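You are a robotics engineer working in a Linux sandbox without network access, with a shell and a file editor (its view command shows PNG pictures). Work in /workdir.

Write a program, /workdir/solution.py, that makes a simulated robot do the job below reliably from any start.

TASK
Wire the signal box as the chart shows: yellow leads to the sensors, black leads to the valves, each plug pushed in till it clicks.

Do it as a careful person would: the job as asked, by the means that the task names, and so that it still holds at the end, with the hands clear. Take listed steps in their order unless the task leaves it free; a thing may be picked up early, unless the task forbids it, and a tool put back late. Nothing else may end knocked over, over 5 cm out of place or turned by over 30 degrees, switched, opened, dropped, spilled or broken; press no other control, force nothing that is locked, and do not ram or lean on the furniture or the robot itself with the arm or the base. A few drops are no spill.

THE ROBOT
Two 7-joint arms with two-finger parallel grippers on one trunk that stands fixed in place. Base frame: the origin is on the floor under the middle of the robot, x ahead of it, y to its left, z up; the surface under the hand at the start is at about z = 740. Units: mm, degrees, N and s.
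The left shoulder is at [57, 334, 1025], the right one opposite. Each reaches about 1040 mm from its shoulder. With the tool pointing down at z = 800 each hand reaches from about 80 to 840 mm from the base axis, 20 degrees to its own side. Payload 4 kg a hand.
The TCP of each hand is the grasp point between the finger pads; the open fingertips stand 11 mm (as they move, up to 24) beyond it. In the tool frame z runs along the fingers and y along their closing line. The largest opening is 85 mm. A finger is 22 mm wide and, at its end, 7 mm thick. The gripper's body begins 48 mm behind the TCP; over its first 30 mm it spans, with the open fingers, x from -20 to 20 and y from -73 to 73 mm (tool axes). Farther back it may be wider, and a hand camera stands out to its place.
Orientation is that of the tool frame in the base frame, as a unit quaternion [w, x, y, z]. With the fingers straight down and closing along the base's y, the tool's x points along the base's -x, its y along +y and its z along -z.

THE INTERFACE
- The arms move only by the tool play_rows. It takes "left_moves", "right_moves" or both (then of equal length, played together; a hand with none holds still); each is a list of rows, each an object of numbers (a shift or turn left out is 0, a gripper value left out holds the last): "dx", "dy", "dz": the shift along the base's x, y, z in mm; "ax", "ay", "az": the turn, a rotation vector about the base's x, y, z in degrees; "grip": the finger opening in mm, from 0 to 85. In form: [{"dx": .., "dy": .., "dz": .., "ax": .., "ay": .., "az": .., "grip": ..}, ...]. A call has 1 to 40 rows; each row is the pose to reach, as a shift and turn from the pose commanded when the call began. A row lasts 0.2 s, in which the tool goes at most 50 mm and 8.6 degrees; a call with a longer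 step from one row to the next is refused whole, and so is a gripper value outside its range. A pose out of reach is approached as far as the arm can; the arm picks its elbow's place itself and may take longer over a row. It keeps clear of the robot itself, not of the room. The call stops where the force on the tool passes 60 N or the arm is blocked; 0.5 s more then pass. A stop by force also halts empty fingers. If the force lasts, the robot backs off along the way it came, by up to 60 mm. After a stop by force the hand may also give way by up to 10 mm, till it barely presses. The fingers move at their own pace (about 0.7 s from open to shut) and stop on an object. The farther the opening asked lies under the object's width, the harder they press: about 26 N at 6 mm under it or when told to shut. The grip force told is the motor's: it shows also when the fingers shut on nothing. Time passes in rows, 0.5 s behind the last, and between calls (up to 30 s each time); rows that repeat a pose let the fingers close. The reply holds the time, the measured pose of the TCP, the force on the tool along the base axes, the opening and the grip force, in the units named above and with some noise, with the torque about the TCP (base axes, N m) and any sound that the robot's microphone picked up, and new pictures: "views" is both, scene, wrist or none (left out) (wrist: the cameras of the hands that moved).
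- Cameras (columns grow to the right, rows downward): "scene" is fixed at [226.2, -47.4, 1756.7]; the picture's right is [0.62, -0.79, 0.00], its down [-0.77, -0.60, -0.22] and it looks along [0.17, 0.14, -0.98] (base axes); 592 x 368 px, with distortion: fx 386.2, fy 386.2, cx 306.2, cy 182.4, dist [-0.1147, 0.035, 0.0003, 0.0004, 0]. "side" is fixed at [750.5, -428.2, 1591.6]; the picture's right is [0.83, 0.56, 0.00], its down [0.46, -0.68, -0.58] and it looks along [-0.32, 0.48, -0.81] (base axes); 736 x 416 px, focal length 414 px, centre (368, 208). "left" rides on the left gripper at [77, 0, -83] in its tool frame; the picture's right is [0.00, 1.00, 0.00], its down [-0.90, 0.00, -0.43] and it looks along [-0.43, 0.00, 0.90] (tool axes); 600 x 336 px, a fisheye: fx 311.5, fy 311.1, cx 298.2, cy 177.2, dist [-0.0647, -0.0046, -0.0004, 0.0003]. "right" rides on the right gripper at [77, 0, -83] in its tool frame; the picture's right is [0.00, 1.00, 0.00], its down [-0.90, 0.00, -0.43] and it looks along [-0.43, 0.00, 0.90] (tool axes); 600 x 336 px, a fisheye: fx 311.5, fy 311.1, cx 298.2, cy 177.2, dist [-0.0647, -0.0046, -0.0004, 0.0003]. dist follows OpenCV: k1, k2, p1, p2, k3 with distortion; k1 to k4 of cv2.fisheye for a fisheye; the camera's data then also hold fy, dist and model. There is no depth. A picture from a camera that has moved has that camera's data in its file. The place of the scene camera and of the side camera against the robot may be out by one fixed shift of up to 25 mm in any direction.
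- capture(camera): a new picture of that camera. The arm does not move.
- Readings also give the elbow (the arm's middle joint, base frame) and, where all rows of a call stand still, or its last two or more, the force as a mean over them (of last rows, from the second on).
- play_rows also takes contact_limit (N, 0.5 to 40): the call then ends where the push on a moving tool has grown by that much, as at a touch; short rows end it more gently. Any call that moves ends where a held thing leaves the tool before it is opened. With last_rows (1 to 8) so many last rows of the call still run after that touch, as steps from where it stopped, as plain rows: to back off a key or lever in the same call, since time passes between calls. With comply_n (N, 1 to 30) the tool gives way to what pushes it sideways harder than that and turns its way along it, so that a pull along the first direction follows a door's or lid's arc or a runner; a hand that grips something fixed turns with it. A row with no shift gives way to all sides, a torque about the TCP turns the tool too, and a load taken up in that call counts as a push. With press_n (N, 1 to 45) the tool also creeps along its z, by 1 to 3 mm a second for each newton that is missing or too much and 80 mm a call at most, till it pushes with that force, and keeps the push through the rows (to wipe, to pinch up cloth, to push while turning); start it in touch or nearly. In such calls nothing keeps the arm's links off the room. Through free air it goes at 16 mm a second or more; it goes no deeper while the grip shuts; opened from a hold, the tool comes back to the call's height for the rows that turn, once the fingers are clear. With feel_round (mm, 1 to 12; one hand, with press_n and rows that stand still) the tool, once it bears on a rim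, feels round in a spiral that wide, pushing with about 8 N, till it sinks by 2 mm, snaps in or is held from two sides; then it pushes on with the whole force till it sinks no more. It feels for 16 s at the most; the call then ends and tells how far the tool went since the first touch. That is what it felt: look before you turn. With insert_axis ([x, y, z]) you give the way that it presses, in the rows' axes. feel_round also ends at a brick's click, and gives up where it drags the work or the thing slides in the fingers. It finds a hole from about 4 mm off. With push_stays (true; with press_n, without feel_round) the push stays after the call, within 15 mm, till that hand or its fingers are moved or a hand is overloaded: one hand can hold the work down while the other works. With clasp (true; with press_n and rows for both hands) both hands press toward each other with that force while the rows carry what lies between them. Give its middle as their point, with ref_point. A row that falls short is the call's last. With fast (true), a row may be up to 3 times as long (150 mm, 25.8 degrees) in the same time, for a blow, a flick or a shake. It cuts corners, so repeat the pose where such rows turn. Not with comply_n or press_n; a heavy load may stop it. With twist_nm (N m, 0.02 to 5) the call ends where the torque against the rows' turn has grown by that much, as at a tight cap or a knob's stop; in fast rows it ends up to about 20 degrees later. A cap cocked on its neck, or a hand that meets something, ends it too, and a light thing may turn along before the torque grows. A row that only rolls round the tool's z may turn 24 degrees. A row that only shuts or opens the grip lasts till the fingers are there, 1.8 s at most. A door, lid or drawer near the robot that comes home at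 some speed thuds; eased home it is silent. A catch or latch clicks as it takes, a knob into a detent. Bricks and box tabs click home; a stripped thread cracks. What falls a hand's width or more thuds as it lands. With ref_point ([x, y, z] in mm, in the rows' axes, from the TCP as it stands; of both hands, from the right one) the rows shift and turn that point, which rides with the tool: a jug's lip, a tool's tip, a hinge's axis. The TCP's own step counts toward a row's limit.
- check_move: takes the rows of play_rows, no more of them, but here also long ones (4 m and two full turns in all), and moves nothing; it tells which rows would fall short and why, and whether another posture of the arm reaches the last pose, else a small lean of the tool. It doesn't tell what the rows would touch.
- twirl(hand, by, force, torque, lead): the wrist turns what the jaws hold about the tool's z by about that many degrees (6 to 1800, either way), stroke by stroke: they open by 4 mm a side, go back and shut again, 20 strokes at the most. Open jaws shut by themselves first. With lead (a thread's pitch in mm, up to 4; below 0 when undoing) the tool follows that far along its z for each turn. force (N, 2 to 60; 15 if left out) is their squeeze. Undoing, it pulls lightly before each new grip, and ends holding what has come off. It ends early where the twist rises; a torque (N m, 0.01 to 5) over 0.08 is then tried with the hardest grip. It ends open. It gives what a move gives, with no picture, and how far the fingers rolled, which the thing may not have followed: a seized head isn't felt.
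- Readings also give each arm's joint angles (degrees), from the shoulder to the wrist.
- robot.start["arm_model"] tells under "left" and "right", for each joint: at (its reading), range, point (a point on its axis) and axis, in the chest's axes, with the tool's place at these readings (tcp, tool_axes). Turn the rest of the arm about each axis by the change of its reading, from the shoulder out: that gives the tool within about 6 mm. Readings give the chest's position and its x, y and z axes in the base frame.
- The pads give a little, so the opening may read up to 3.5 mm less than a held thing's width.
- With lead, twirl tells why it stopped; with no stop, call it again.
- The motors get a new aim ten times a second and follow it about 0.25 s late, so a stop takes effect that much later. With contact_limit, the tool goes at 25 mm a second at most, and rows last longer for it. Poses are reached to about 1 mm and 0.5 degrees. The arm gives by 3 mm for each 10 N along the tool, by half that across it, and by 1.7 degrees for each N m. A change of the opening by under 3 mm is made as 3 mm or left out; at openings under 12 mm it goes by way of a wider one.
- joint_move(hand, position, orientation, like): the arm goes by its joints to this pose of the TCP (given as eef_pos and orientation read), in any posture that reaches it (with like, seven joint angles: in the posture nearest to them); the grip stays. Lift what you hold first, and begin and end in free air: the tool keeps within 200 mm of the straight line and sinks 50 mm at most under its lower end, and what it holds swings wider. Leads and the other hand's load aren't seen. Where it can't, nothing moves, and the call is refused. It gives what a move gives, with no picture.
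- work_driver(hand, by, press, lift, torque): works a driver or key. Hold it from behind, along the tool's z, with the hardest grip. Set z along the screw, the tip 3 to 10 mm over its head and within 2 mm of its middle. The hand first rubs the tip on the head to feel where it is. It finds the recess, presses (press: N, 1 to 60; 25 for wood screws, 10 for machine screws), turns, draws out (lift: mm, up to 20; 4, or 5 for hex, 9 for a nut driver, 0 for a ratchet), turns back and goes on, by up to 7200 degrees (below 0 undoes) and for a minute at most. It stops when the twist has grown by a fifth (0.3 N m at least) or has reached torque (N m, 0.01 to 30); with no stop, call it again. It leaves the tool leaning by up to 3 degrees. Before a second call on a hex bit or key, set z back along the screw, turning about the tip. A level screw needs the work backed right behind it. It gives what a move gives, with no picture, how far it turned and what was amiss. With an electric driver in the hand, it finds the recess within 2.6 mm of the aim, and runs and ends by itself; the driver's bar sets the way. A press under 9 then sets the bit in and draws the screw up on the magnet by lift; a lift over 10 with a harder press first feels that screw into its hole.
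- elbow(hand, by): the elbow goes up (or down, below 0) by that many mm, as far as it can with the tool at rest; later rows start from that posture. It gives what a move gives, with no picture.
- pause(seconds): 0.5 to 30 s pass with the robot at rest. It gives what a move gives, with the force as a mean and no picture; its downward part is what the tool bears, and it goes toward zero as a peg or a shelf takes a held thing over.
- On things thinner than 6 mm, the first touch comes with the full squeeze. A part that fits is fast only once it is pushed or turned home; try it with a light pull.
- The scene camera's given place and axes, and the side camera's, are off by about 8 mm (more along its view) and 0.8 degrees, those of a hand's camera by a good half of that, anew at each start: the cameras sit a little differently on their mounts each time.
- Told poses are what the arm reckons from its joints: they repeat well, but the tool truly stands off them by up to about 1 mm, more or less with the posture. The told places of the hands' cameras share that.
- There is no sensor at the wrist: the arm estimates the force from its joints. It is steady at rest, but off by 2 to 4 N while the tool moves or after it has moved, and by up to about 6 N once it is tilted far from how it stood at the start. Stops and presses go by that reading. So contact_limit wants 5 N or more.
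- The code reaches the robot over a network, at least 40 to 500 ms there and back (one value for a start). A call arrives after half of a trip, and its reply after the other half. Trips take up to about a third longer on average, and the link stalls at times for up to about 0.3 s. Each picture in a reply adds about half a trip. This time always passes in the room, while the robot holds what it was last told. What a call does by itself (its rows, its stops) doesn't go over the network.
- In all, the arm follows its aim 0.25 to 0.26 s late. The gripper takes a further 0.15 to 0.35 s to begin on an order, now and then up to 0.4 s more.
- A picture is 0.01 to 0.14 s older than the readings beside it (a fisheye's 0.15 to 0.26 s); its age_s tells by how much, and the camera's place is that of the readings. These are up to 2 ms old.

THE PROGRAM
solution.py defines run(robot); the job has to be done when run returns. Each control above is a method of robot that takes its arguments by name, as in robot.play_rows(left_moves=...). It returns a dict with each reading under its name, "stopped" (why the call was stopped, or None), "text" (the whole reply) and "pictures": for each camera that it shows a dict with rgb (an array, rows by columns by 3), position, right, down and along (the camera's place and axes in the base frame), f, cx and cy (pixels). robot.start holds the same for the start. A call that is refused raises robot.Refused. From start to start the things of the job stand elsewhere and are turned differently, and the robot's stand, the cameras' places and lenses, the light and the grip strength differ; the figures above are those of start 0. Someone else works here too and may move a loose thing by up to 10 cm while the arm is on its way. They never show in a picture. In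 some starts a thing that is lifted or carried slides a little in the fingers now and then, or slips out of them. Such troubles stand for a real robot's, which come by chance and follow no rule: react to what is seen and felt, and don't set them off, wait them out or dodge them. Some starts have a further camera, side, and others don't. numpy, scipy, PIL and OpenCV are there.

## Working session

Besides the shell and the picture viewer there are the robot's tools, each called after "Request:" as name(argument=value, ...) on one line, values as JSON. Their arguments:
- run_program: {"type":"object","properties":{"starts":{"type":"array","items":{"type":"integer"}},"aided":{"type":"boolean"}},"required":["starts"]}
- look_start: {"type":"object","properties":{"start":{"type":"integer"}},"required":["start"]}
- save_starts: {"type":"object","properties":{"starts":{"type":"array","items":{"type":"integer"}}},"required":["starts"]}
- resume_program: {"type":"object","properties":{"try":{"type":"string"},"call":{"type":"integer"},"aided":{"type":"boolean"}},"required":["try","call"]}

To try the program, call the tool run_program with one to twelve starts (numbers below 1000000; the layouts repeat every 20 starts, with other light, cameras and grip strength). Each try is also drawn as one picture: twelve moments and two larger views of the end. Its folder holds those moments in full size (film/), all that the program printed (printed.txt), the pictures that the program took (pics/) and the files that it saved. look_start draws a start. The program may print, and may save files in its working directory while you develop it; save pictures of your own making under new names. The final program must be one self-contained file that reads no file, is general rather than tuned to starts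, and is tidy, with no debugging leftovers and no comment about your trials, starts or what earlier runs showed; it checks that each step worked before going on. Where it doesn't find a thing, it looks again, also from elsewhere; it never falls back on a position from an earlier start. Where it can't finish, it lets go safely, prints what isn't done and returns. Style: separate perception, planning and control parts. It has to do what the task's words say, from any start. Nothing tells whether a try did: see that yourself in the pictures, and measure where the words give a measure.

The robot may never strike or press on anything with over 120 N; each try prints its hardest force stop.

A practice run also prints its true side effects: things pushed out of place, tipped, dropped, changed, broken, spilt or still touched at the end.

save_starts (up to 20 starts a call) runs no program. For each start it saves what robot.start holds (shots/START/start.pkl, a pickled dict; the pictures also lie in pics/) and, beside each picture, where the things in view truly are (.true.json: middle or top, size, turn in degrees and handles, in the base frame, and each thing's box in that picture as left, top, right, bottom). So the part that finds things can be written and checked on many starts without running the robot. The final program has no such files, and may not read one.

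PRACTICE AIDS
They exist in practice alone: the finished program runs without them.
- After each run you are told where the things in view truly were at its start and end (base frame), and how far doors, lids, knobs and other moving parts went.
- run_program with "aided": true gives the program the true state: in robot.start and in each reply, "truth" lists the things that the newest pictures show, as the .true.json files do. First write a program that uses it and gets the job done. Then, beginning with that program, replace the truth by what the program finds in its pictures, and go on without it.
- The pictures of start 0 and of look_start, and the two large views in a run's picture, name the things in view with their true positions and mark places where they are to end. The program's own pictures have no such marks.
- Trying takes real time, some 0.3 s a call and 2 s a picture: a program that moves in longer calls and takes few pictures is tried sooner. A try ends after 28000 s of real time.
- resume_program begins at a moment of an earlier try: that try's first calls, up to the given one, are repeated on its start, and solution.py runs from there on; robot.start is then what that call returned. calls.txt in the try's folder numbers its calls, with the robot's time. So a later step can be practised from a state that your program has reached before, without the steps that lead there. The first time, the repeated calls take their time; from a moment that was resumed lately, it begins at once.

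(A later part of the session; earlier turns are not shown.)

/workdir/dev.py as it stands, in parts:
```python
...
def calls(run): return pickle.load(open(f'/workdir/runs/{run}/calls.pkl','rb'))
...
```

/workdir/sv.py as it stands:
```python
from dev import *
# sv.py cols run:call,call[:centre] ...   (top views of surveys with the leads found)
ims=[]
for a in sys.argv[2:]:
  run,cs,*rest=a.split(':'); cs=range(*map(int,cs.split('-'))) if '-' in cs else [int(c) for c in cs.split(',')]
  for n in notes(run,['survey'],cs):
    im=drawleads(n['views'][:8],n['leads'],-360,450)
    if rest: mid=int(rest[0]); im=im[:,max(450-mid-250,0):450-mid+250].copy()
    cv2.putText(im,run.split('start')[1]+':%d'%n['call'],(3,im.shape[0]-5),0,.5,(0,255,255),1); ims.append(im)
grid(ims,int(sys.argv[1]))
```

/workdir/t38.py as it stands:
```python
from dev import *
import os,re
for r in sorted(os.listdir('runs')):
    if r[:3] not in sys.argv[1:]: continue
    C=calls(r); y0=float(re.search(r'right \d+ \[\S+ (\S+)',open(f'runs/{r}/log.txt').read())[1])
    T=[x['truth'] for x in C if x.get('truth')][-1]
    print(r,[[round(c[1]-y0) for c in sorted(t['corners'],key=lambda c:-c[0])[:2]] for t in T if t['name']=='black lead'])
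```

```bash
cd /workdir; cat src/b_view.py; cat dev.py; grep -n "" runs/017_start2005/log.txt | sed -n '/:241 STEP/,/:258 gaps/p' | cut -c1-200
```

```text
# =============================================================================
# Perception
# =============================================================================

class View:
    """A picture of a hand camera, with the hand's pose when it was taken.

    mount holds the camera's turn against its told axes (a rotation vector)
    and its place from the TCP, in those axes; rail is where that arm finds it.
    """

    def __init__(self, picture, pose, opening, mount, rail=None):
        self.rgb = picture["rgb"].astype(np.float32)
        self.focal = np.array([picture["f"], picture.get("fy", picture["f"])])
        self.middle = np.array([picture["cx"], picture["cy"]])
        self.lens = np.asarray(picture["dist"], float)
        self.told_axes = np.array([picture[key] for key in ("right", "down", "along")], float)
        self.pose, self.opening = pose, opening
        self.place(mount, rail)

    def place(self, mount, rail):
        self.rail = rail
        self.axes = Rotation.from_rotvec(mount[:3]).as_matrix() @ self.told_axes
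        self.position = self.pose.tcp + mount[3:] @ self.told_axes

    def project(self, points):
        seen = (points - self.position) @ self.axes.T
        across = np.hypot(seen[..., 0], seen[..., 1]) + 1e-9
        angle = np.minimum(np.arctan2(across, seen[..., 2]), 1.5)
        radius = angle * np.polyval([*self.lens[::-1], 1.0], angle ** 2)
        return seen[..., :2] * (radius / across)[..., None] * self.focal + self.middle

    def shadow(self, point, height):
        """The points at that height which these hide."""
        return point + (point - self.position) * (height - point[..., 2:]) / (point[..., 2:] - self.position[2])

    def sample(self, layer, points):
        """Values of a layer of this picture at points in the room (two or more axes of them)."""
        pixels = self.project(points).astype(np.float32)
        values = cv2.remap(layer, pixels.reshape(-1, pixels.shape[-2], 2), None, cv2.INTER_LINEAR)
        return values.reshape(pixels.shape[:-1] + layer.shape[2:])

    def beside(self, balls):
        """1 where the picture does not show these balls (rows of x, y, z and radius) or their blurred edges."""
        mask = np.ones(self.rgb.shape[:2], np.float32)
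        radii = (balls[:, 3] + 1.2) * self.focal[0] / np.linalg.norm(balls[:, :3] - self.position, axis=1)
        for pixel, radius in zip(16 * self.project(balls[:, :3]), 16 * radii):
            cv2.circle(mask, pixel.astype(int).tolist(), int(radius), 0, -1, shift=4)
        return mask

    @cached_property
    def clear(self):
        """1 where the picture shows the room, 0 on the fingers and round the rim."""
        rows, columns = np.indices(self.rgb.shape[:2])
        inside = np.hypot(columns - self.middle[0], rows - self.middle[1]) < 0.92 * self.focal[0]
        inside[:2] = inside[-2:] = inside[:, :2] = inside[:, -2:] = False
        mask = inside.astype(np.uint8)
        for hull in finger_hulls(round(self.opening)):
            pixels = self.project(self.pose.place(hull)).round().astype(np.int32)
            cv2.fillConvexPoly(mask, cv2.convexHull(pixels), 0)
        return cv2.erode(mask, np.ones((3, 3), np.uint8)).astype(np.float32)

    @cached_property
    def sharp(self):
        """Like clear, but fading out toward the fingers and the picture's blurred rim."""
        rows, columns = np.indices(self.rgb.shape[:2])
        radius = np.hypot(columns - self.middle[0], rows - self.middle[1]) / self.focal[0]
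        margin = cv2.distanceTransform(self.clear.astype(np.uint8), cv2.DIST_L2, 3)
        return (np.clip(margin / 12, 0, 1) ** 2 * np.exp(-(radius / 0.6) ** 4)).astype(np.float32)

    @cached_property
    def balanced(self):
        """The picture with the bench's own colour scaled to 1."""
        bench = self.rail.point(*np.meshgrid(np.arange(-300, -10, 5.0), np.arange(-400, 400, 5.0)), -SOCKET_HEIGHT)
        seen = self.sample(self.clear, bench) > 0.99
        weight = np.linalg.norm(bench[seen] - self.position, axis=1) ** -3
        colours = self.sample(self.rgb, bench)[seen]
        order = colours.argsort(0)
        middle = (weight[order].cumsum(0) < weight.sum() / 2).sum(0)
        return self.rgb / colours[order[middle, range(3)], range(3)]

    @cached_property
    def shades(self):
        """How far each pixel looks like a yellow lead, a black lead or bare metal: 0 not, 1 surely."""
        red, green, blue = np.moveaxis(self.balanced, -1, 0)
        yellow = ((green - blue) - 0.8 * (red - green)) / (red + green + 0.1)
        height = self.position[2] - self.rail.bench
        size = int(14 * self.focal[0] / height) * 2 + 1
        ground = cv2.morphologyEx(cv2.blur(red, (3, 3)), cv2.MORPH_CLOSE, np.ones((size, size), np.uint8))
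        dark = 1 - red / np.clip(ground, 0.55, 1.05)
        # Shadows and seams keep the bench's hue, but so do cables that are seen from far.
        grey = cv2.blur(blue - red, (3, 3)) / (cv2.blur(blue + red, (3, 3)) + 0.02)
        grey = np.interp(grey, (0.03, 0.11), (np.interp(height, (215, 270), (0.4, 1)), 1)).astype(np.float32)
        return {"yellow": (yellow - 0.03) / 0.3, "black": (dark - 0.25) / 0.43 * grey,
                "metal": np.minimum((blue - red - 0.15) / 0.3, 1) * np.clip((blue - 0.55) / 0.35, 0, 1)}

    @cached_property
    def tints(self):
        return {name: np.clip(shade, 0, 1) for name, shade in self.shades.items()}


def locate_rail(views):
    """Finds the rail roughly by the pattern of its top; gives it and the match (up to 1)."""
    def features(image):
        red, green, blue = np.log(np.moveaxis(image, -1, 0) + 12)
        return np.dstack([(red + green + blue) / 3, 2 * (green - blue), 2 * (red - green)])

    cell, deepest, leftmost = 2.0, 66.0, 356.0
    ahead, left = np.meshgrid(np.arange(deepest, 0, -cell), np.arange(leftmost, -336, -cell), indexing="ij")
    pattern = np.zeros(ahead.shape + (3,), np.float32)
    pattern[(abs(left) < 141) & (ahead < 64)] = (90, 100, 112)
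    for index, place in enumerate(SOCKETS):
        off = abs(left - place)
        if index in DEVICES["yellow"]:
            pattern[(off < 20) & (ahead < 32)] = (190, 165, 40)
        if index in DEVICES["black"]:
            pattern[(off < 20) & (ahead < 30)] = (30, 30, 30)
        label = (170, 150, 45) if index in PORTS["yellow"] else (180, 178, 172)
        pattern[(off < 18.5) & (ahead > 7) & (ahead < 24)] = label
    known = (pattern[..., 0] > 0).astype(np.float32)

    height = BENCH_Z + SOCKET_HEIGHT
    x, y = np.meshgrid(np.arange(950, 400, -cell), np.arange(640, -640, -cell), indexing="ij")
    best, match = None, -1.0
    for yaw in np.arange(-15, 15.1, 1.5):
        plane = np.dstack([x, y, np.full_like(x, height + RAIL_TOP)]) @ frame(yaw).T
        nearest = np.argmin([abs(plane[..., 1] - view.position[1]) for view in views], 0)
        top = np.choose(nearest[..., None], [view.sample(view.rgb, plane) for view in views])
        scores = cv2.matchTemplate(features(top), features(pattern), cv2.TM_CCOEFF_NORMED, mask=known)
        scores[~(abs(scores) <= 1)] = -1
        at = np.unravel_index(scores.argmax(), scores.shape)
        if scores[at] > match:
            best = Rail(frame(yaw) @ [x[at] - deepest, y[at] - leftmost, height], yaw)
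            match = scores[at]
    return best, match


def find_socket(view, index, search):
    """Where an empty socket is seen on the rail's face, within search of its place, or None."""
    cell, radii = 0.5, (-1.0, 3.0, 4.0, 7.5, 10.2)      # hole, steel rim, brass ring, housing
    span = np.arange(-10.5, 10.51, cell)
    distance = np.hypot(*np.meshgrid(span, span))
    zones = [np.clip((distance - inner) / cell + 0.5, 0, 1) * np.clip((outer - distance) / cell + 0.5, 0, 1)
             for inner, outer in zip(radii, radii[1:])]
    margin = len(span) // 2

    def mean(image, zone):
        return cv2.filter2D(image, -1, zone / zone.sum())[margin:-margin, margin:-margin]

    steps = np.arange(-10.5 - search, 10.51 + search, cell)
    left, up = np.meshgrid(steps, steps)
    face = np.sqrt(view.sample(view.rgb, view.rail.point(0.0, SOCKETS[index] + left, up)))
    whole = sum(zones)
    overall = mean(face, whole)
    means = [mean(face, zone) for zone in zones]
    variance = mean((face ** 2).sum(-1), whole) - (overall ** 2).sum(-1)
    explained = sum(zone.sum() * ((m - overall) ** 2).sum(-1) for zone, m in zip(zones, means))
    fit = explained / whole.sum() / (variance + 0.02) * (means[2].sum(-1) > means[0].sum(-1) + 1)
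    row, column = np.unravel_index(fit.argmax(), fit.shape)
    if fit[row, column] < 0.55 or not (0 < row < len(fit) - 1 and 0 < column < len(fit) - 1):
        return None

    def summit(at, before, peak, after):
        return (at + 0.5 * (before - after) / (before - 2 * peak + after - 1e-9)) * cell - search

    return view.rail.point(0.0, SOCKETS[index] + summit(column, *fit[row, column - 1:column + 2]),
                           summit(row, *fit[row - 1:row + 2, column]))


def sockets_in_sight(view):
    places = view.rail.point(0.0, SOCKETS)
    rays = (places - view.position) @ view.rail.axes
    distance = np.linalg.norm(rays, axis=1)
    unhidden = view.sample(view.clear, places[None])[0] > 0.99
    return np.flatnonzero(unhidden & (distance < 330) & (rays[:, 0] > 0.4 * distance))


def calibrate(views, rail, mount):
    """Fits a camera's mount and the rail's place to the sockets seen in its views.

    Gives the rail, the mount and the number of sightings that agree with them.
    """
    def apply(values):
        fitted = Rail(values[:3], values[3])
        for view in views:
            view.place(values[4:], fitted)
        return fitted

    def errors(values):
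        fitted = apply(values)
        misses = [view.project(fitted.point(0.0, SOCKETS[indices])) - pixels
                  for view, indices, pixels in sightings]
        doubt = (values[4:] - mount) / np.repeat([0.03, 15.0], 3)
        return np.concatenate([miss.ravel() for miss in misses] + [doubt])

    values = np.array([*rail.origin, rail.yaw, *mount])
    for search in (14, 5, 2):
        apply(values)
        sightings = []
        for view in views:
            found = {index: find_socket(view, index, search) for index in sockets_in_sight(view)}
            found = {index: place for index, place in found.items() if place is not None}
            if found:
                sightings.append((view, list(found), view.project(np.array(list(found.values())))))
        if len(sightings) < 3:
            return rail, mount, 0
        values = optimize.least_squares(errors, values, loss="soft_l1", f_scale=0.7, x_scale="jac").x
    misses = np.linalg.norm(errors(values)[:-6].reshape(-1, 2), axis=1)
    return apply(values), values[4:], int((misses < 1.2).sum())


import sys, glob, types, pickle, numpy as np, cv2
def load():
    src=''.join(open(f).read() for f in sorted(glob.glob('/workdir/src/[a-y]_*.py')))
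    open('/workdir/main.py','w').write(src.rstrip()+'\n')
    import importlib, main
    return main
M=load()
from scipy.spatial.transform import Rotation as Rot
def qR(q): return Rot.from_quat([q[1],q[2],q[3],q[0]]).as_matrix()
def mount0(start,h):
    p=start['pictures'][h]; A=np.array([p['right'],p['down'],p['along']])
    return np.array([0,0,0,*(A@(np.array(p['position'])-start[h+'_eef_pos']))])
def dataset(s):
    d=pickle.load(open(f'/workdir/runs/006_start{s}/data.pkl','rb')); st=pickle.load(open(f'/workdir/shots/{s}/start.pkl','rb'))
    m={h:mount0(st,h) for h in M.HANDS}
    rail,sc=M.locate_rail([M.View(st['pictures'][h],np.array(st[h+'_eef_pos']),qR(st[h+'_orientation']),85,m[h]) for h in M.HANDS])
    V=[M.View(x['pic'],np.array(x['pos']),qR(x['quat']),85,m[x['hand']]) for x in d['data']]
    rails={}
    for h in M.HANDS:
        r,mm,n=M.calibrate([v for v,x in zip(V,d['data']) if x['hand']==h and x['tag'] in('cal','label')],rail,m[h])
        rails[h]=r
        for v,x in zip(V,d['data']):
            if x['hand']==h: v.place(mm,r)
        print(s,h,round(float(sc),2),n,np.round(r.origin,2),round(r.yaw,2),np.round(np.degrees(mm[:3]),2),np.round(mm[3:]-m[h][3:],2))
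    return V,rails,d['data']
def draw(views,plugs,paths=(),extra=None):
    ims={c:M.BenchMap(views,c,6.5) for c in M.COLOURS}
    y,k=ims['yellow'].tint,ims['black'].tint
    im=np.dstack([255*(1-np.maximum(y,k)),255*(1-k)-40*y*(1-k),255*(1-k)-20*y*(1-k)]); im[~ims['yellow'].seen]=200
    im=im.astype(np.uint8); b=ims['yellow']
    for p in plugs:
        a,t=b.cell(p.point(np.array([0,35.])))[:,::-1].astype(int)
        cv2.line(im,tuple(a),tuple(t),(0,0,255),1); cv2.putText(im,'%.2f'%p.score,tuple(a+[8,0]),0,.4,(255,0,0),1)
    for i,q in enumerate(paths):
        cv2.polylines(im,[q[:,::-1].round().astype(np.int32)],False,[(0,0,255),(0,160,0),(255,0,0),(255,0,255)][i%4],1)
    return im
def thaw(x):
    if isinstance(x,dict):
        k=x.get('kind'); d={a:thaw(b) for a,b in x.items() if a!='kind'}
        if k=='View':
            v=M.View.__new__(M.View); v.__dict__.update(d); v.rgb=cv2.imdecode(d['png'],1).astype(np.float32); return v
        if k: return getattr(M,k)(**{a:b for a,b in d.items() if a in getattr(M,k).__dataclass_fields__})
        return d
    if isinstance(x,(list,tuple)): return type(x)(thaw(v) for v in x)
    return x
def notes(run,tag=None,calls=None):
    with open(f'/workdir/runs/{run}/notes.pkl','rb') as f:
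        while True:
            try: n=pickle.load(f)
            except EOFError: return
            if (tag is None or n['tag'] in tag) and (calls is None or n['call'] in calls):
                t=n.pop('truths'); n=thaw(n); n['truths']=t; yield n
def calls(run): return pickle.load(open(f'/workdir/runs/{run}/calls.pkl','rb'))
def topview(views,x0=-330,half=400,h=6.5):
    a,l=np.meshgrid(np.arange(10,x0,-1.),np.arange(half,-half,-1.),indexing='ij'); tot=0;W=1e-12
    for v in views:
        P=v.rail.point(a,l,h-42); r=v.position-P; w=(200*r[...,2]/(r**2).sum(-1))**16*v.sample(v.sharp,P)
        tot=tot+w[...,None]*v.sample(v.balanced,P); W=W+w
    return np.clip(tot/W[...,None]*[185,150,110],0,255)[...,::-1].astype(np.uint8).copy()
def grid(ims,cols):
    H=max(i.shape[0] for i in ims); W=max(i.shape[1] for i in ims); rows=(len(ims)+cols-1)//cols
    o=np.zeros((H*rows,W*cols,3),np.uint8)
    for k,i in enumerate(ims):
        r,c=divmod(k,cols); o[r*H:r*H+i.shape[0],c*W:c*W+i.shape[1]]=i
    cv2.imwrite('/workdir/tmp/a.png',o)
def true_plug(truths,near,maxd=15):
    best=None
    for T in truths[::-1]:
        for t in T or []:
            if 'plug' in t['name']:
                d=np.linalg.norm(np.array(t['centre'])-near)
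                if d<maxd and (best is None or d<best[0]-1e-9): best=(d,t)
        if best: return best[1]
def crop(v,p,S=3.0,hw=45,hh=62,model=True,gamma=.7,more=()):
    c=v.project(p.centre).round().astype(int); x0,y0=c[0]-hw,c[1]-hh
    im=cv2.getRectSubPix(v.rgb,(2*hw+1,2*hh+1),(float(c[0]),float(c[1])))[...,::-1]
    im=cv2.resize(255*(im/255)**gamma,None,fx=S,fy=S,interpolation=cv2.INTER_CUBIC).clip(0,255).astype(np.uint8)
    for q,col in ([(p,(0,0,255))] if model else [])+list(more):
        t=np.linspace(0,2*np.pi,17)
        for s,r in((26.5,1.75),(17.5,6),(11.5,6.5),(-11.5,6.5),(-21.5,3)):
            for u in (v.project(q.point(s,r*np.cos(t),r*np.sin(t)))-[x0,y0]+.5)*S-.5: cv2.circle(im,tuple(u.round().astype(int)),1,col,-1)
    return im[::-1,::-1].copy()
def drawleads(views,leads,x0=-330,half=450,label=''):
    im=topview(views,x0,half); r=views[0].rail
    def px(P): q=r.local(P); return np.stack([half-q[...,1],10-q[...,0]],-1).round().astype(np.int32)
    for i,l in enumerate(leads):
        col=[(0,0,255),(0,160,0),(255,0,0),(255,0,255),(255,255,0),(0,100,255),(255,255,255)][i%7]
        for u in px(l.cable)[::2]: cv2.circle(im,tuple(u.tolist()),1,col,-1)
        for p in l.plugs:
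            a,b=px(p.point(np.array([0,30.]))); cv2.line(im,tuple(a.tolist()),tuple(b.tolist()),col,1)
        cv2.putText(im,'%.0f'%l.doubt,tuple(px(l.cable[len(l.cable)//2]).tolist()),0,.45,col,1)
    cv2.putText(im,label,(3,im.shape[0]-5),0,.5,(0,0,0),1)
    return im
91:241 STEP yellow [-79.0 -68.0] -12.05 to 6 left 0.00
92:244 grasp 6.39 13.00 -1.00 11.85 from [-46.3 0.5] score 0.79 8.66 -9.85
93:247 down [0.1 -0.2 0.5] [-0.4 1.3 1.6] 12.80
94:249 combed [0.5 0.2 0.2] [-2.2 -0.6 0.0]
95:250 width 12.80 [31.7]
96:255 HEARD pop
97:256 TROUBLE the left hand does not get where it is sent
98:258 gaps {0: -0.5, 5: 0.0, 2: 0.0, 4: 0.0, 3: 0.5, 6: None, 9: None, 11: -1.0, 10: -0.5, 12: -1.0}
```

```bash
cd /workdir; python cv.py 017_start2005:224,230,244,268,410,422
```

```text
017_start2005 224 close 23.9 p33 sc0.84 1.3s
017_start2005 230 tug 7.3 g6.2 2.3s
017_start2005 244 close 6.4 p11 sc0.79 1.4s
017_start2005 268 close 4.5 p0 sc0.88 1.3s
017_start2005 410 tug 33.9 g22.1 2.4s
017_start2005 422 tug 32.9 g21.7 2.0s
```

View /workdir/tmp/a.png

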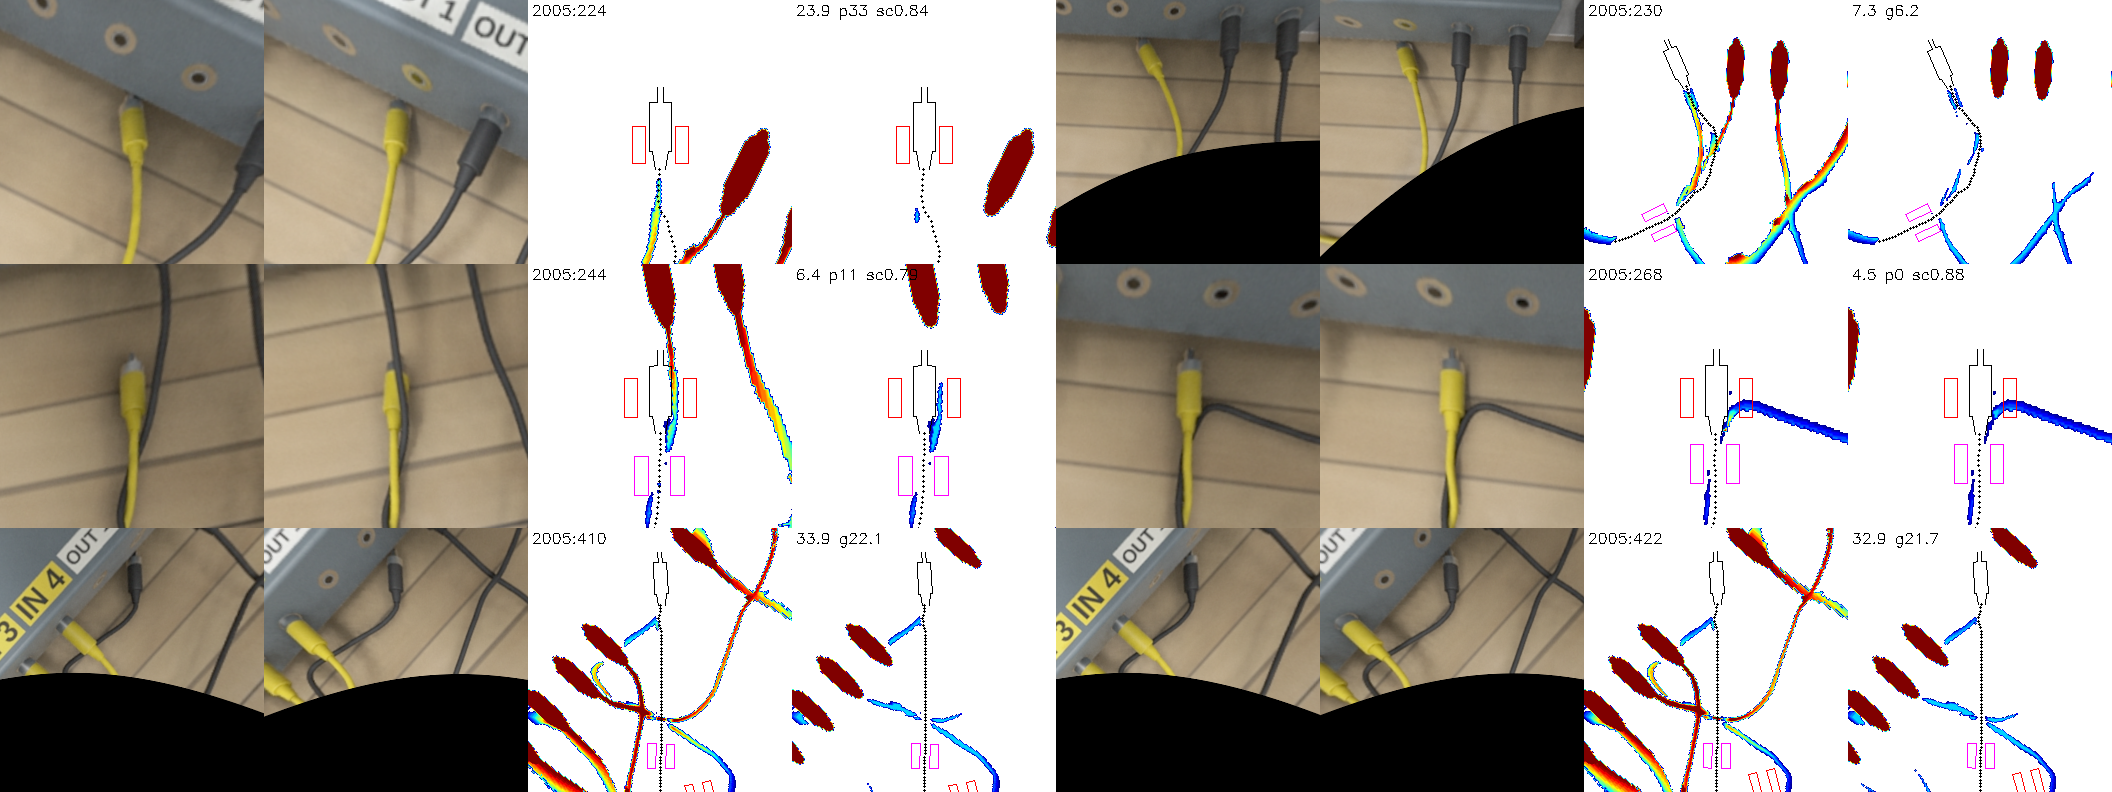

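```bash
cd /workdir; for r in runs/017_*; do echo "== $r"; grep -e TROUBLE -e HEARD -e AGAIN -e pressed -e stopped -e TUG -e BLOCKED -e "AFTER" $r/log.txt | cut -c1-130 | head -22; done | grep -v "^$" | head -150; python t38.py 017
```

```text
== runs/017_start10004
230 BLOCKED there is no room for the fingers
235 TUG left 4.65 2.96 [-38.8 -0.6] [-54.3 251.7] to [-88.3 215.0]
273 TROUBLE the plug is not where it was seen
277 AFTER FAILURE black [-129.0 -244.0] -17.93 to 9
283 TUG right 13.51 2.41 [-41.4 -2.5] [-168.8 -234.7] to [-169.1 -184.7]
288 stopped stopped in row 15 (right hand): the force on the tool changed by as much as was asked; the commanded pose now lies on 
299 TROUBLE the plug is not where it was seen
303 AFTER FAILURE black [-128.0 -227.0] -29.93 to 9
309 TUG right 12.85 8.27 [30.5 -0.0] [-101.7 -241.0] to [-44.5 -289.4]
375 BLOCKED there is no room for the fingers
380 TUG right 2.69 1.50 [30.5 0.0] [-185.2 -330.7] to [-170.5 -378.5]
435 AGAIN 3 0.50 left
440 pressed [0.4 -0.1 0.4] [-16.4 3.4 4.1]
444 AGAIN 4 0.50 left
449 pressed [0.4 -0.2 -0.1] [-14.3 6.7 3.4]
453 AGAIN 5 0.50 left
458 pressed [0.3 -0.1 0.2] [-18.6 8.3 3.5]
463 AGAIN 9 0.50 right
468 pressed [0.5 0.0 0.3] [-16.0 -3.0 2.2]
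472 AGAIN 10 1.00 right
477 pressed [0.3 0.3 0.7] [-13.9 -4.2 4.2]
481 AGAIN 11 0.50 right
== runs/017_start1002
273 BLOCKED there is no room for the fingers
278 TUG right 5.41 3.98 [-35.2 -0.8] [-66.3 -100.9] to [-114.2 -158.6]
351 AGAIN 10 0.50 right
356 pressed [-0.3 -0.0 0.9] [-16.0 -1.5 4.8]
360 AGAIN 13 0.50 right
365 pressed [0.1 0.1 1.0] [-13.8 -1.2 5.0]
== runs/017_start11013
155 TROUBLE the plug does not click
166 stopped stopped in row 21 (right hand): the force on the tool changed by as much as was asked; the commanded pose now lies on 
202 BLOCKED no hand can bring the plug to its socket from there
207 TUG left 2.95 0.65 [-59.7 1.7] [-47.7 -27.7] to [-92.8 -6.1]
226 stopped stopped in row 7 (left hand): the force on the tool changed by as much as was asked; the commanded pose now lies on th
230 TROUBLE the fingers do not shut on the right thing
232 AFTER FAILURE black [-16.0 13.0] -5.78 to 9
238 TUG left 3.82 2.58 [-155.7 -57.1] [-178.6 -26.2] to [-207.7 -33.4]
294 BLOCKED there is no room for the fingers
299 TUG left 5.81 3.93 [-61.5 -1.4] [-119.5 112.6] to [-145.2 42.1]
350 BLOCKED no hand can bring the plug to its socket from there
355 TUG left 6.03 4.10 [-105.2 5.7] [-103.4 255.5] to [-212.4 240.7]
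389 BLOCKED there is no room for the fingers
394 TUG right 7.18 1.73 [-124.6 2.4] [-125.3 -197.4] to [-172.9 -182.1]
444 AGAIN 0 0.50 left
449 pressed [0.1 -0.5 0.5] [-16.8 0.1 3.3]
453 AGAIN 5 1.50 left
458 pressed [-0.3 -0.5 -0.1] [-17.6 -1.2 4.6]
462 AGAIN 6 1.00 left
467 pressed [-0.3 -0.6 -0.2] [-14.4 1.4 3.1]
472 AGAIN 10 1.00 right
477 pressed [-0.1 -0.2 0.7] [-12.1 -4.0 3.5]
== runs/017_start12007
223 BLOCKED there is no room for the fingers
228 TUG left 14.11 2.48 [-168.9 1.2] [-247.7 171.3] to [-276.4 180.3]
270 BLOCKED there is no room for the fingers
275 TUG left 10.34 4.50 [-130.5 -0.1] [-146.4 114.8] to [-191.8 93.8]
293 BLOCKED there is no room for the fingers
298 TROUBLE the plug cannot be pulled anywhere
304 AFTER FAILURE yellow [-22.0 126.0] 5.93 to 1
310 TUG left 14.71 3.08 [-163.8 15.1] [-180.6 125.3] to [-210.6 124.9]
315 stopped stopped in row 10 (left hand): the force on the tool changed by as much as was asked; the commanded pose now lies on t
328 BLOCKED there is no room for the fingers
333 TUG left 18.02 7.92 [-146.8 0.1] [-162.2 112.1] to [-208.9 94.3]
338 stopped stopped in row 20 (left hand): the force on the tool changed by as much as was asked; the commanded pose now lies on t
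349 BLOCKED there is no room for the fingers
354 TUG left 8.04 3.40 [-121.0 11.1] [-134.0 100.4] to [-182.7 112.4]
479 AGAIN 3 0.50 left
484 pressed [1.4 1.4 0.6] [-11.0 2.4 3.8]
488 AGAIN 5 0.50 left
493 pressed [0.1 1.1 0.3] [-12.9 4.7 3.0]
498 AGAIN 6 2.00 right
503 pressed [0.7 -0.3 0.8] [-13.4 -7.7 3.0]
507 AGAIN 7 0.50 right
512 pressed [0.2 -0.3 0.6] [-15.6 -6.0 3.8]
== runs/017_start2005
224 BLOCKED there is no room for the fingers
230 TUG left 7.28 6.21 [-118.3 71.0] [-159.8 -17.6] to [-234.7 -12.5]
235 stopped stopped in row 24 (left hand): the force on the tool changed by as much as was asked; the commanded pose now lies on t
255 HEARD pop
256 TROUBLE the left hand does not get where it is sent
317 BLOCKED there is no room for the fingers
322 TUG left 5.68 1.68 [-79.8 1.6] [-88.7 275.0] to [-105.2 250.0]
340 BLOCKED there is no room for the fingers
345 TUG left 4.22 1.78 [-49.7 -0.2] [-68.7 291.8] to [-87.8 245.5]
360 BLOCKED no hand can bring the plug to its socket from there
365 TUG left 1.02 0.23 [-35.6 0.2] [-46.3 283.1] to [-76.1 279.9]
405 BLOCKED no hand can bring the plug to its socket from there
410 TROUBLE the plug cannot be pulled anywhere
416 AFTER FAILURE black [-15.0 -76.0] -48.05 to 9
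422 TROUBLE the plug cannot be pulled anywhere
477 BLOCKED no hand can bring the plug to its socket from there
482 TROUBLE the plug cannot be pulled anywhere
488 AFTER FAILURE black [-15.0 -77.0] -48.05 to 9
494 TROUBLE the plug cannot be pulled anywhere
501 BLOCKED no hand can bring the plug to its socket from there
506 TROUBLE the plug cannot be pulled anywhere
512 AFTER FAILURE black [-15.0 -77.0] -48.05 to 9
== runs/017_start3008
 51 TROUBLE the plug is not where it was seen
 55 AFTER FAILURE black [-53.0 -43.0] 36.09 to 10
 61 TUG right 1.28 0.23 [-35.5 -0.6] [-82.6 -63.6] to [-107.0 -81.0]
149 HEARD pop
168 BLOCKED no hand can bring the plug to its socket from there
173 TUG right 1.11 0.25 [-35.3 2.6] [-49.3 -269.3] to [-74.5 -253.2]
207 BLOCKED there is no room for the fingers
212 TUG right 7.98 2.48 [-168.6 -4.5] [-177.5 -69.6] to [-211.1 -32.5]
226 BLOCKED there is no room for the fingers
231 TUG right 8.01 2.06 [-142.2 5.6] [-170.0 -49.6] to [-172.4 -19.7]
245 TROUBLE the plug is not where it was seen
247 AFTER FAILURE black [-47.0 -119.0] -35.91 to 11
253 TUG right 12.94 1.93 [-137.0 8.8] [-157.9 -37.8] to [-154.8 -8.0]
426 BLOCKED no hand can bring the plug to its socket from there
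431 TUG left 7.85 5.22 [-91.7 1.8] [-97.0 252.0] to [-206.8 244.9]
462 AGAIN 0 0.50 left
467 pressed [0.1 0.1 0.7] [-15.6 2.1 1.9]
471 AGAIN 2 0.50 left
476 pressed [0.1 0.1 0.8] [-13.9 2.7 2.6]
480 AGAIN 4 0.50 left
485 pressed [-0.3 0.3 0.3] [-13.3 6.0 1.8]
490 AGAIN 10 1.00 right
== runs/017_start4010
241 BLOCKED there is no room for the fingers
246 TUG left 5.20 3.26 [-35.3 -0.0] [-67.0 298.0] to [-83.8 250.9]
285 stopped stopped in row 11 (left hand): the force on the tool changed by as much as was asked; the commanded pose now lies on t
339 AGAIN 2 0.50 left
344 pressed [-0.2 0.4 1.0] [-17.6 4.6 3.7]
351 AGAIN 10 0.50 right
356 pressed [-0.0 -0.1 0.8] [-17.6 -0.8 4.6]
360 AGAIN 11 0.50 right
365 pressed [-0.0 0.1 0.9] [-15.2 -1.6 4.7]
369 AGAIN 12 1.00 right
374 pressed [-0.3 -0.0 1.1] [-18.6 -1.9 5.6]
381 AGAIN 4 0.50 left
386 pressed [-0.1 0.2 0.2] [-14.5 5.6 3.5]
390 AGAIN 5 0.50 left
395 pressed [-0.1 0.4 -0.0] [-15.1 5.1 2.3]
== runs/017_start5011
311 BLOCKED there is no room for the fingers
316 TUG right 5.77 4.34 [-48.3 1.3] [-72.7 -99.4] to [-116.6 -160.6]
347 AGAIN 5 0.50 left
352 pressed [-0.1 -0.3 -0.4] [-12.4 2.6 4.2]
357 AGAIN 12 0.50 right
362 pressed [0.0 0.3 0.1] [-14.5 1.3 4.3]
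369 AGAIN 4 0.50 left
374 pressed [-0.6 -0.3 0.7] [-14.0 1.0 4.4]
378 AGAIN 7 0.50 left
383 pressed [-0.6 -0.2 0.7] [-12.5 1.7 4.1]
388 AGAIN 9 0.50 right
017_start10004 [[-251, -121], [-42, -81]]
017_start1002 [[-120, -250], [-80, -190]]
017_start11013 [[-80, -190], [-120, -250]]
017_start12007 [[-80, -190], [-120, -250]]
017_start2005 [[25, -189], [-120, -250]]
017_start3008 [[-250, -250], [-80, -190]]
017_start4010 [[-41, -311], [-81, -191]]
017_start5011 [[-120, -250], [-80, -190]]
017_start6012 [[-40, -309], [-80, -190]]
017_start7014 [[-121, -251], [-80, -191]]
017_start8015 [[-40, -310], [-120, -250]]
017_start9017 [[-119, -249], [-79, -189]]
```

```bash
cd /workdir; cat t22.py; cat t38.py; cat ed.py; cat build.sh; du -sh runs; df -h . | tail -1
```

```text
# replay surveys with the present find_leads and report changes
from dev import *
from audit import fast_notes
import time
W=[M.Wire('yellow',s) for s in((0,5),(1,7),(2,4),(3,6))]+[M.Wire('black',s) for s in((9,11),(10,12),(8,13))]
for a in sys.argv[1:]:
    r,cs=a.split(':'); c0,c1=map(int,cs.split('-')); prev=[]
    for n in fast_notes(r,'survey'):
        old=thaw(n['leads'])
        if c0<=n['call']<=c1:
            V=thaw(n['views']); rail=V[0].rail; S=n['seated']; t0=time.time(); out=[]
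            for c in M.COLOURS:
                taken=[S&set(w.sockets) for w in W if w.colour==c]
                if all(len(t)==2 for t in taken): continue
                L=M.find_leads(M.BenchMap(V,S),c,[rail.seated(*t) for t in taken if len(t)==1],taken.count(set()),[l for l in prev if l.colour==c])
                key=lambda l:sorted(tuple(rail.local(p.centre)[:2].round().astype(int).tolist()) for p in l.plugs)
                out+=['%s%.0f%s'%(c[0],l.doubt,'' if key(l) in [key(o) for o in old] else ' NEW%s'%key(l)) for l in L]
            print(r[-2:],n['call'],len(V),len(old),*out,'%.1fs'%(time.time()-t0))
        prev=old
from dev import *
import os,re
for r in sorted(os.listdir('runs')):
    if r[:3] not in sys.argv[1:]: continue
    C=calls(r); y0=float(re.search(r'right \d+ \[\S+ (\S+)',open(f'runs/{r}/log.txt').read())[1])
    T=[x['truth'] for x in C if x.get('truth')][-1]
    print(r,[[round(c[1]-y0) for c in sorted(t['corners'],key=lambda c:-c[0])[:2]] for t in T if t['name']=='black lead'])
def sub(f,a,b):
    f='/workdir/src/'+f; s=open(f).read(); assert s.count(a)==1,(f,a,s.count(a)); open(f,'w').write(s.replace(a,b))
def between(f,a,b,new):
    f='/workdir/src/'+f; s=open(f).read(); assert s.count(a)==1,(a,s.count(a)); i=s.index(a); j=s.index(b,i+1) if b else len(s); open(f,'w').write(s[:i]+new+s[j:])
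cd /workdir && cat src/[a-y]_*.py src/z_dev.py > solution.py && python -c "import solution"
6.4G	runs
/dev/vda        252G  8.5G   73G  11% /
```

```bash
cd /workdir; cat t36.py; python t36.py 017 | cut -c1-220 | head -70; python - <<'E'
from dev import *
for r in ('017_start10004','017_start3008'):
    C=calls(r); T=[x['truth'] for x in C if x.get('truth')][-1]
    for t in T:
        if 'black' in t['name']: print(r,{k:v for k,v in t.items() if k not in('box',)})
E
grep -e SEATED -e gaps runs/017_start10004/log.txt | cut -c1-200
```

```text
from dev import *
from audit import fast_notes
import os,re,collections
tab=collections.Counter()
for r in sorted(os.listdir('runs')):
    if r[:3] not in sys.argv[1:]: continue
    C=calls(r); n=list(fast_notes(r,'inspect'))[-1]; rail=thaw(n['views'][0]['rail']); face=round((rail.origin[0]-2)/10)*10+2; y0=round(rail.origin[1]/10)*10
    gaps=eval([l for l in open(f'runs/{r}/log.txt') if ' gaps ' in l][-1].split('gaps')[1])
    H=collections.defaultdict(list)
    for k,x in enumerate(C):
        for t in x.get('truth') or []:
            if 'plug' in t['name'] and abs(t['centre'][2]-782)<2.5 and face-24<t['centre'][0]:
                s=np.argmin(abs(M.SOCKETS+y0-t['centre'][1])); d=face-15-t['centre'][0]
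                if not H[s] or H[s][-1][1]!=d: H[s].append((k+1,int(d)))
    for s,h in H.items():
        tab[h[-1][1],gaps[s]]+=1
        if h[-1][1]>=2: print(r,s,h,[l.strip()[:70] for l in open(f'runs/{r}/log.txt') if 'SEATED %d\n'%s in l])
for k in sorted(tab): print('true,est',k,tab[k])
017_start2005 9 [(61, 7), (62, 5), (63, 0), (252, 1), (254, 3)] ['67 SEATED 9']
017_start10004 {'name': 'black lead', 'centre': [600.0, -241.0, 758.0], 'corners': [[528.0, -224.0, 743.0], [523.0, -264.0, 743.0], [695.0, -310.0, 780.0], [695.0, -180.0, 781.0]], 'top_z': 781.0}
017_start10004 {'name': 'black plug', 'centre': [717.0, -180.0, 782.0], 'size': [13.0, 13.0, 48.0], 'yaw': -90.0, 'tilt': 91, 'foot_top_z': [774.0, 789.0]}
017_start10004 {'name': 'black plug', 'centre': [717.0, -310.0, 781.0], 'size': [13.0, 13.0, 48.0], 'yaw': -90.0, 'tilt': 92, 'foot_top_z': [774.0, 789.0]}
017_start10004 {'name': 'black lead', 'centre': [614.0, -171.0, 769.0], 'corners': [[695.0, -101.0, 782.0], [546.0, -220.0, 753.0], [558.0, -238.0, 767.0], [695.0, -140.0, 783.0]], 'top_z': 783.0}
017_start3008 {'name': 'black lead', 'centre': [628.0, -196.0, 762.0], 'corners': [[620.0, -117.0, 743.0], [562.0, -172.0, 745.0], [690.0, -310.0, 781.0], [695.0, -310.0, 782.0]], 'top_z': 782.0}
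017_start3008 {'name': 'black plug', 'centre': [717.0, -180.0, 782.0], 'size': [13.0, 13.0, 48.0], 'yaw': -90.0, 'tilt': 89, 'foot_top_z': [774.0, 790.0]}
017_start3008 {'name': 'black plug', 'centre': [717.0, -310.0, 782.0], 'size': [13.0, 13.0, 48.0], 'yaw': -90.0, 'tilt': 90, 'foot_top_z': [773.0, 790.0]}
017_start3008 {'name': 'black lead', 'centre': [606.0, -196.0, 764.0], 'corners': [[695.0, -140.0, 782.0], [533.0, -178.0, 744.0], [531.0, -208.0, 743.0], [695.0, -250.0, 781.0]], 'top_z': 782.0}
 43 SEATED 5
 65 SEATED 0
 87 SEATED 1
109 SEATED 7
131 SEATED 12
154 SEATED 10
176 SEATED 6
198 SEATED 3
222 SEATED 4
265 SEATED 2
337 SEATED 8
365 SEATED 9
410 SEATED 11
432 SEATED 13
434 gaps {0: -1.0, 5: 0.5, 1: -0.5, 7: 0.0, 2: -0.5, 4: 0.5, 3: 0.5, 6: 0.0, 9: 0.5, 11: 0.5, 10: 1.0, 12: 1.0, 8: 0.0, 13: -0.5}
501 gaps {0: 0.0, 5: -0.5, 1: -1.0, 7: -1.0, 2: -0.5, 4: -1.0, 3: -1.0, 6: -1.0, 9: 0.5, 11: 0.0, 10: 0.0, 12: 1.0, 8: -1.0, 13: -0.5}Traceback (most recent call last):
  File "/workdir/t36.py", line 16, in <module>
    tab[h[-1][1],gaps[s]]+=1
                 ~~~~^^^
KeyError: np.int64(7)
```

```bash
cd /workdir; python sv.py 3 017_start10004:180-440:-130
```

```text
(no output)
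```

View /workdir/tmp/a.png

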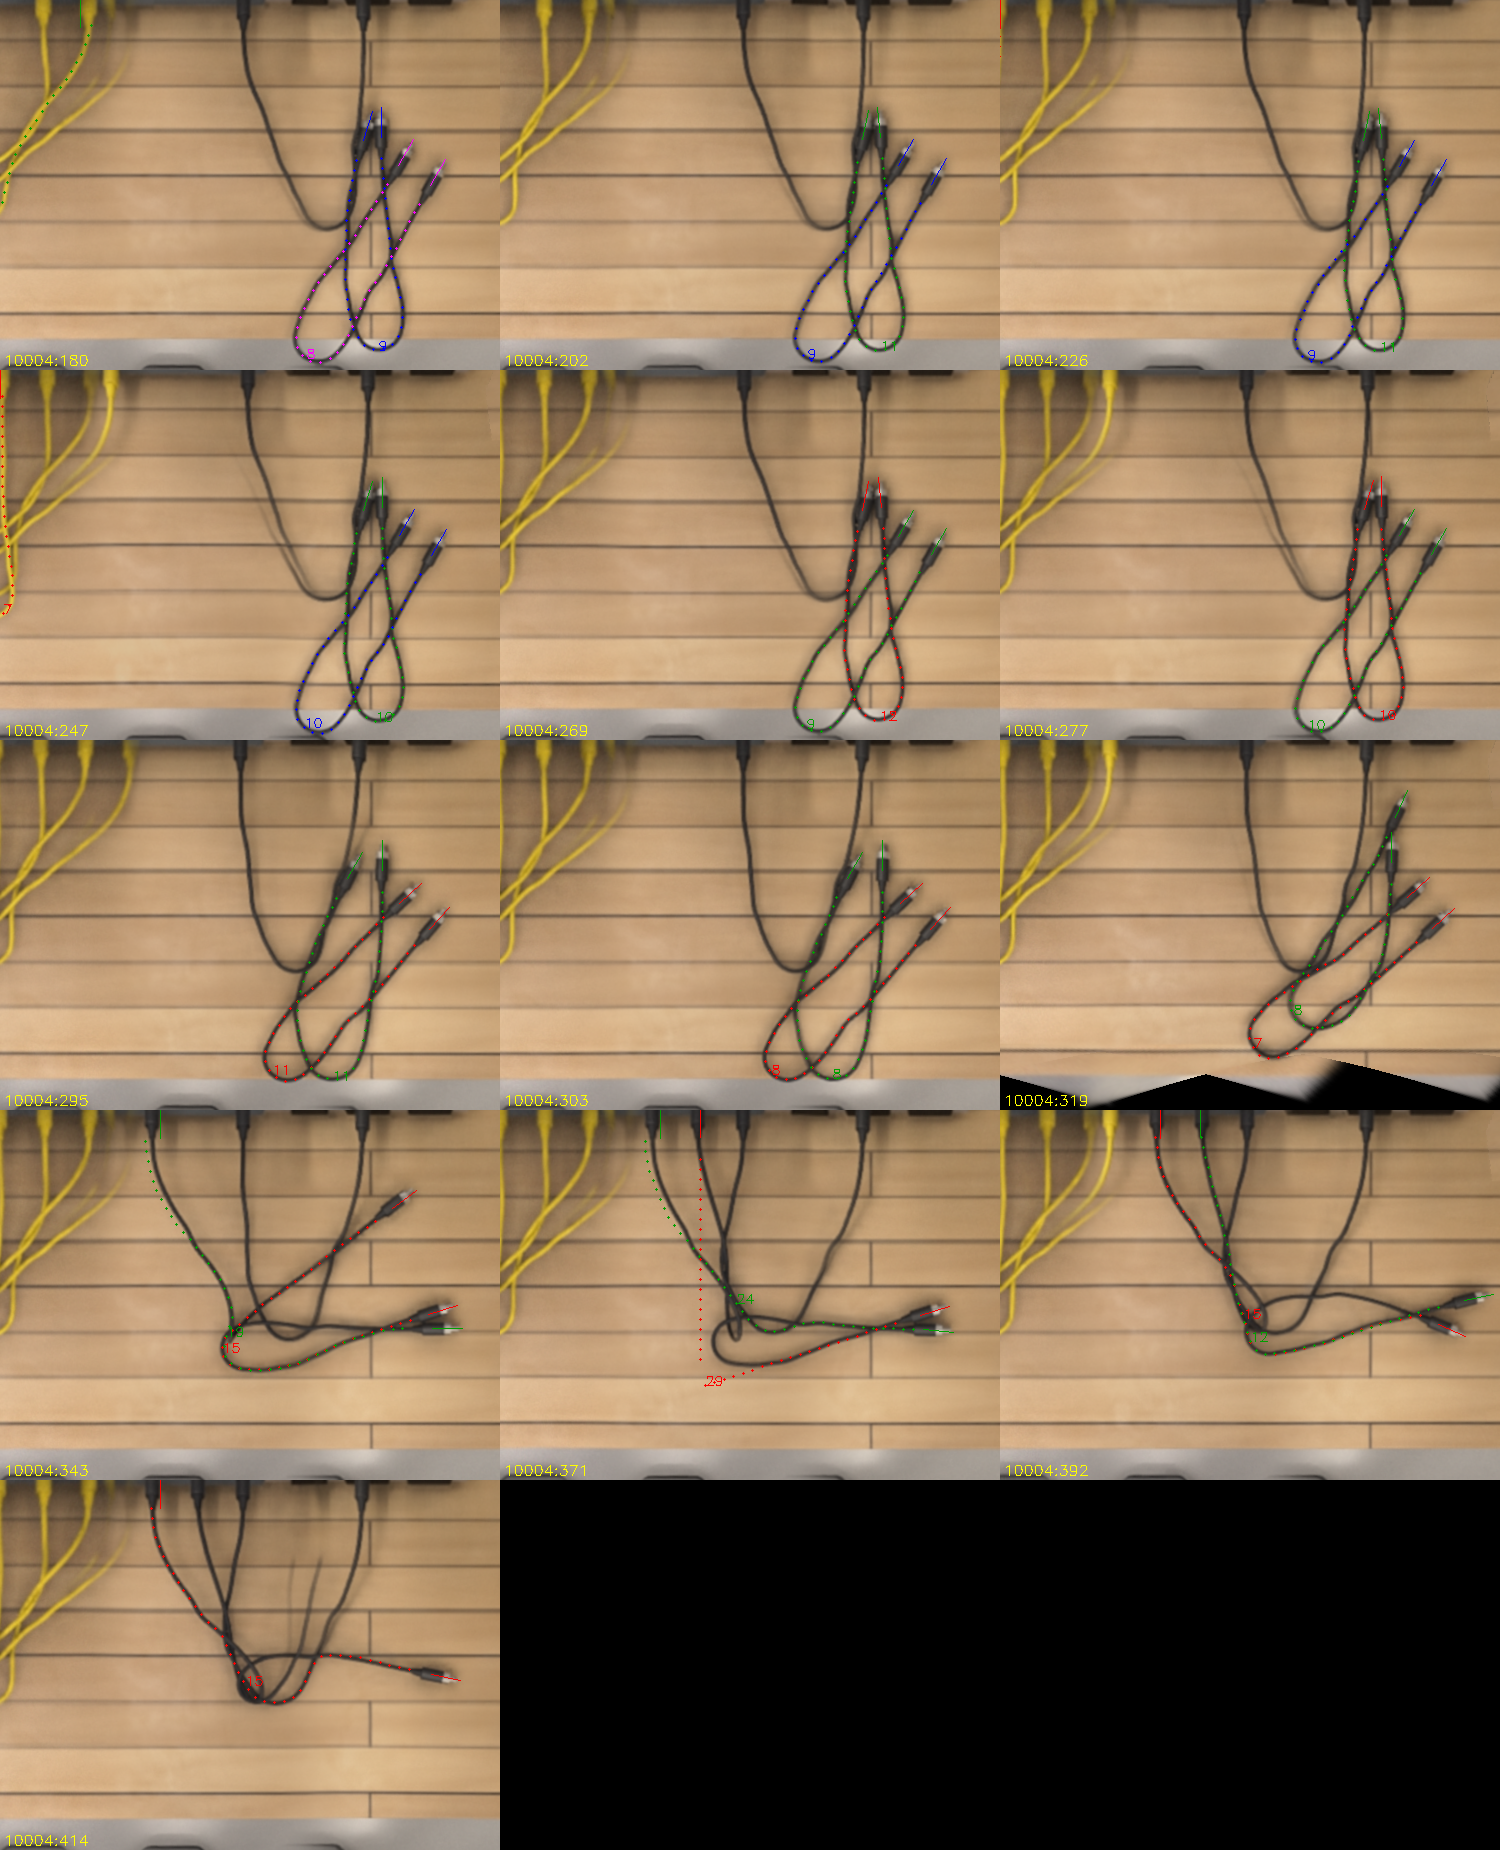

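```bash
cd /workdir; cat audit.py; python t38.py 015 016; ls runs | cut -c1-3 | uniq -c | tr '\n' ' '
```

```text
from dev import *
# audit.py run ... : survey leads against the truth
def groups(truths):
    G=[]
    for T in truths:
        cur=None
        for t in T or []:
            if t['name'].endswith(' lead'): cur=[]; G.append((t['name'].split()[0],cur,t))
            elif t['name'].endswith(' plug') and cur is not None and G[-1][0]==t['name'].split()[0]: cur.append(np.array(t['centre']))
    return G
def fast_notes(run,tag):
    with open(f'/workdir/runs/{run}/notes.pkl','rb') as f:
        while True:
            try: n=pickle.load(f)
            except EOFError: return
            if n['tag']==tag: yield n
if __name__=='__main__':
  good=[]; 
  for r in sys.argv[1:]:
    for n in fast_notes(r,'survey'):
        nv=len(n['views']); rail=thaw(n['views'][0]['rail']); leads=thaw(n['leads']); G=groups(n['truths'][-(nv//2):] if nv<=8 else n['truths'])
        for l in leads:
            hit=[[i for i,(c,P,t) in enumerate(G) if c==l.colour and any(np.linalg.norm((p.point(2.5)-q)[:2])<9 for q in P)] for p in l.plugs]
            both=set(hit[0])&set(hit[1]); full=[i for h in hit for i in h if len(G[i][1])==2]
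            sc=[round(float(p.score),2) for p in l.plugs if p.socket is None]
            if both: good+= [(s,l.doubt,l.colour) for s in sc]
            elif full or not all(hit): print(r[4:],n['call'],nv,l.colour,'WRONG' if full else 'unmatched','doubt %.1f'%l.doubt,sc,[(p.socket,*rail.local(p.centre)[:2].round().astype(int).tolist(),len(h)) for p,h in zip(l.plugs,hit)])
  for c in M.COLOURS:
    a=np.array([g[:2] for g in good if g[2]==c]); print(c,len(a),'score pct',np.percentile(a[:,0],[0,1,3,10,25,50]).round(2),'doubt',np.percentile(a[:,1],[50,75,90,97,99,100]).round(1))
015_start22 [[-120, -250], [-80, -190]]
015_start24 [[-120, -248], [-81, -190]]
015_start25 [[-190, -189], [-120, -250]]
015_start26 [[-119, -248], [-79, -189]]
015_start27 [[-81, -191], [-121, -250]]
015_start28 [[-81, -191], [-121, -253]]
015_start30 [[-40, -310], [-80, -190]]
015_start31 [[-120, -250], [-80, -190]]
015_start32 [[-41, -311], [-81, -191]]
015_start33 [[-190, -81], [-249, -248]]
015_start34 [[-120, -250], [-80, -190]]
015_start35 [[-80, -190], [-120, -250]]
016_start36 [[-120, -250], [-40, -310]]
016_start37 [[-250, -120], [-80, -190]]
016_start38 [[-80, -190], [-42, -310]]
016_start39 [[-41, -311], [-81, -191]]
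016_start40 [[-120, -250], [-40, -309]]
016_start41 [[-122, -252], [-80, -188]]
016_start43 [[-120, -249], [-80, -233]]
016_start44 [[-118, -248], [-38, -306]]
016_start46 [[-120, -250], [-80, -190]]
016_start47 [[-81, -191], [-121, -251]]
016_start49 [[-309, -39], [-79, -189]]
016_start53 [[-191, -80], [-250, -122]]
      1 002       1 003       1 004       1 005       4 006       1 007       3 008       1 009       3 010       1 011       2 012       4 013       1 014      12 015      12 016      12 017 
```

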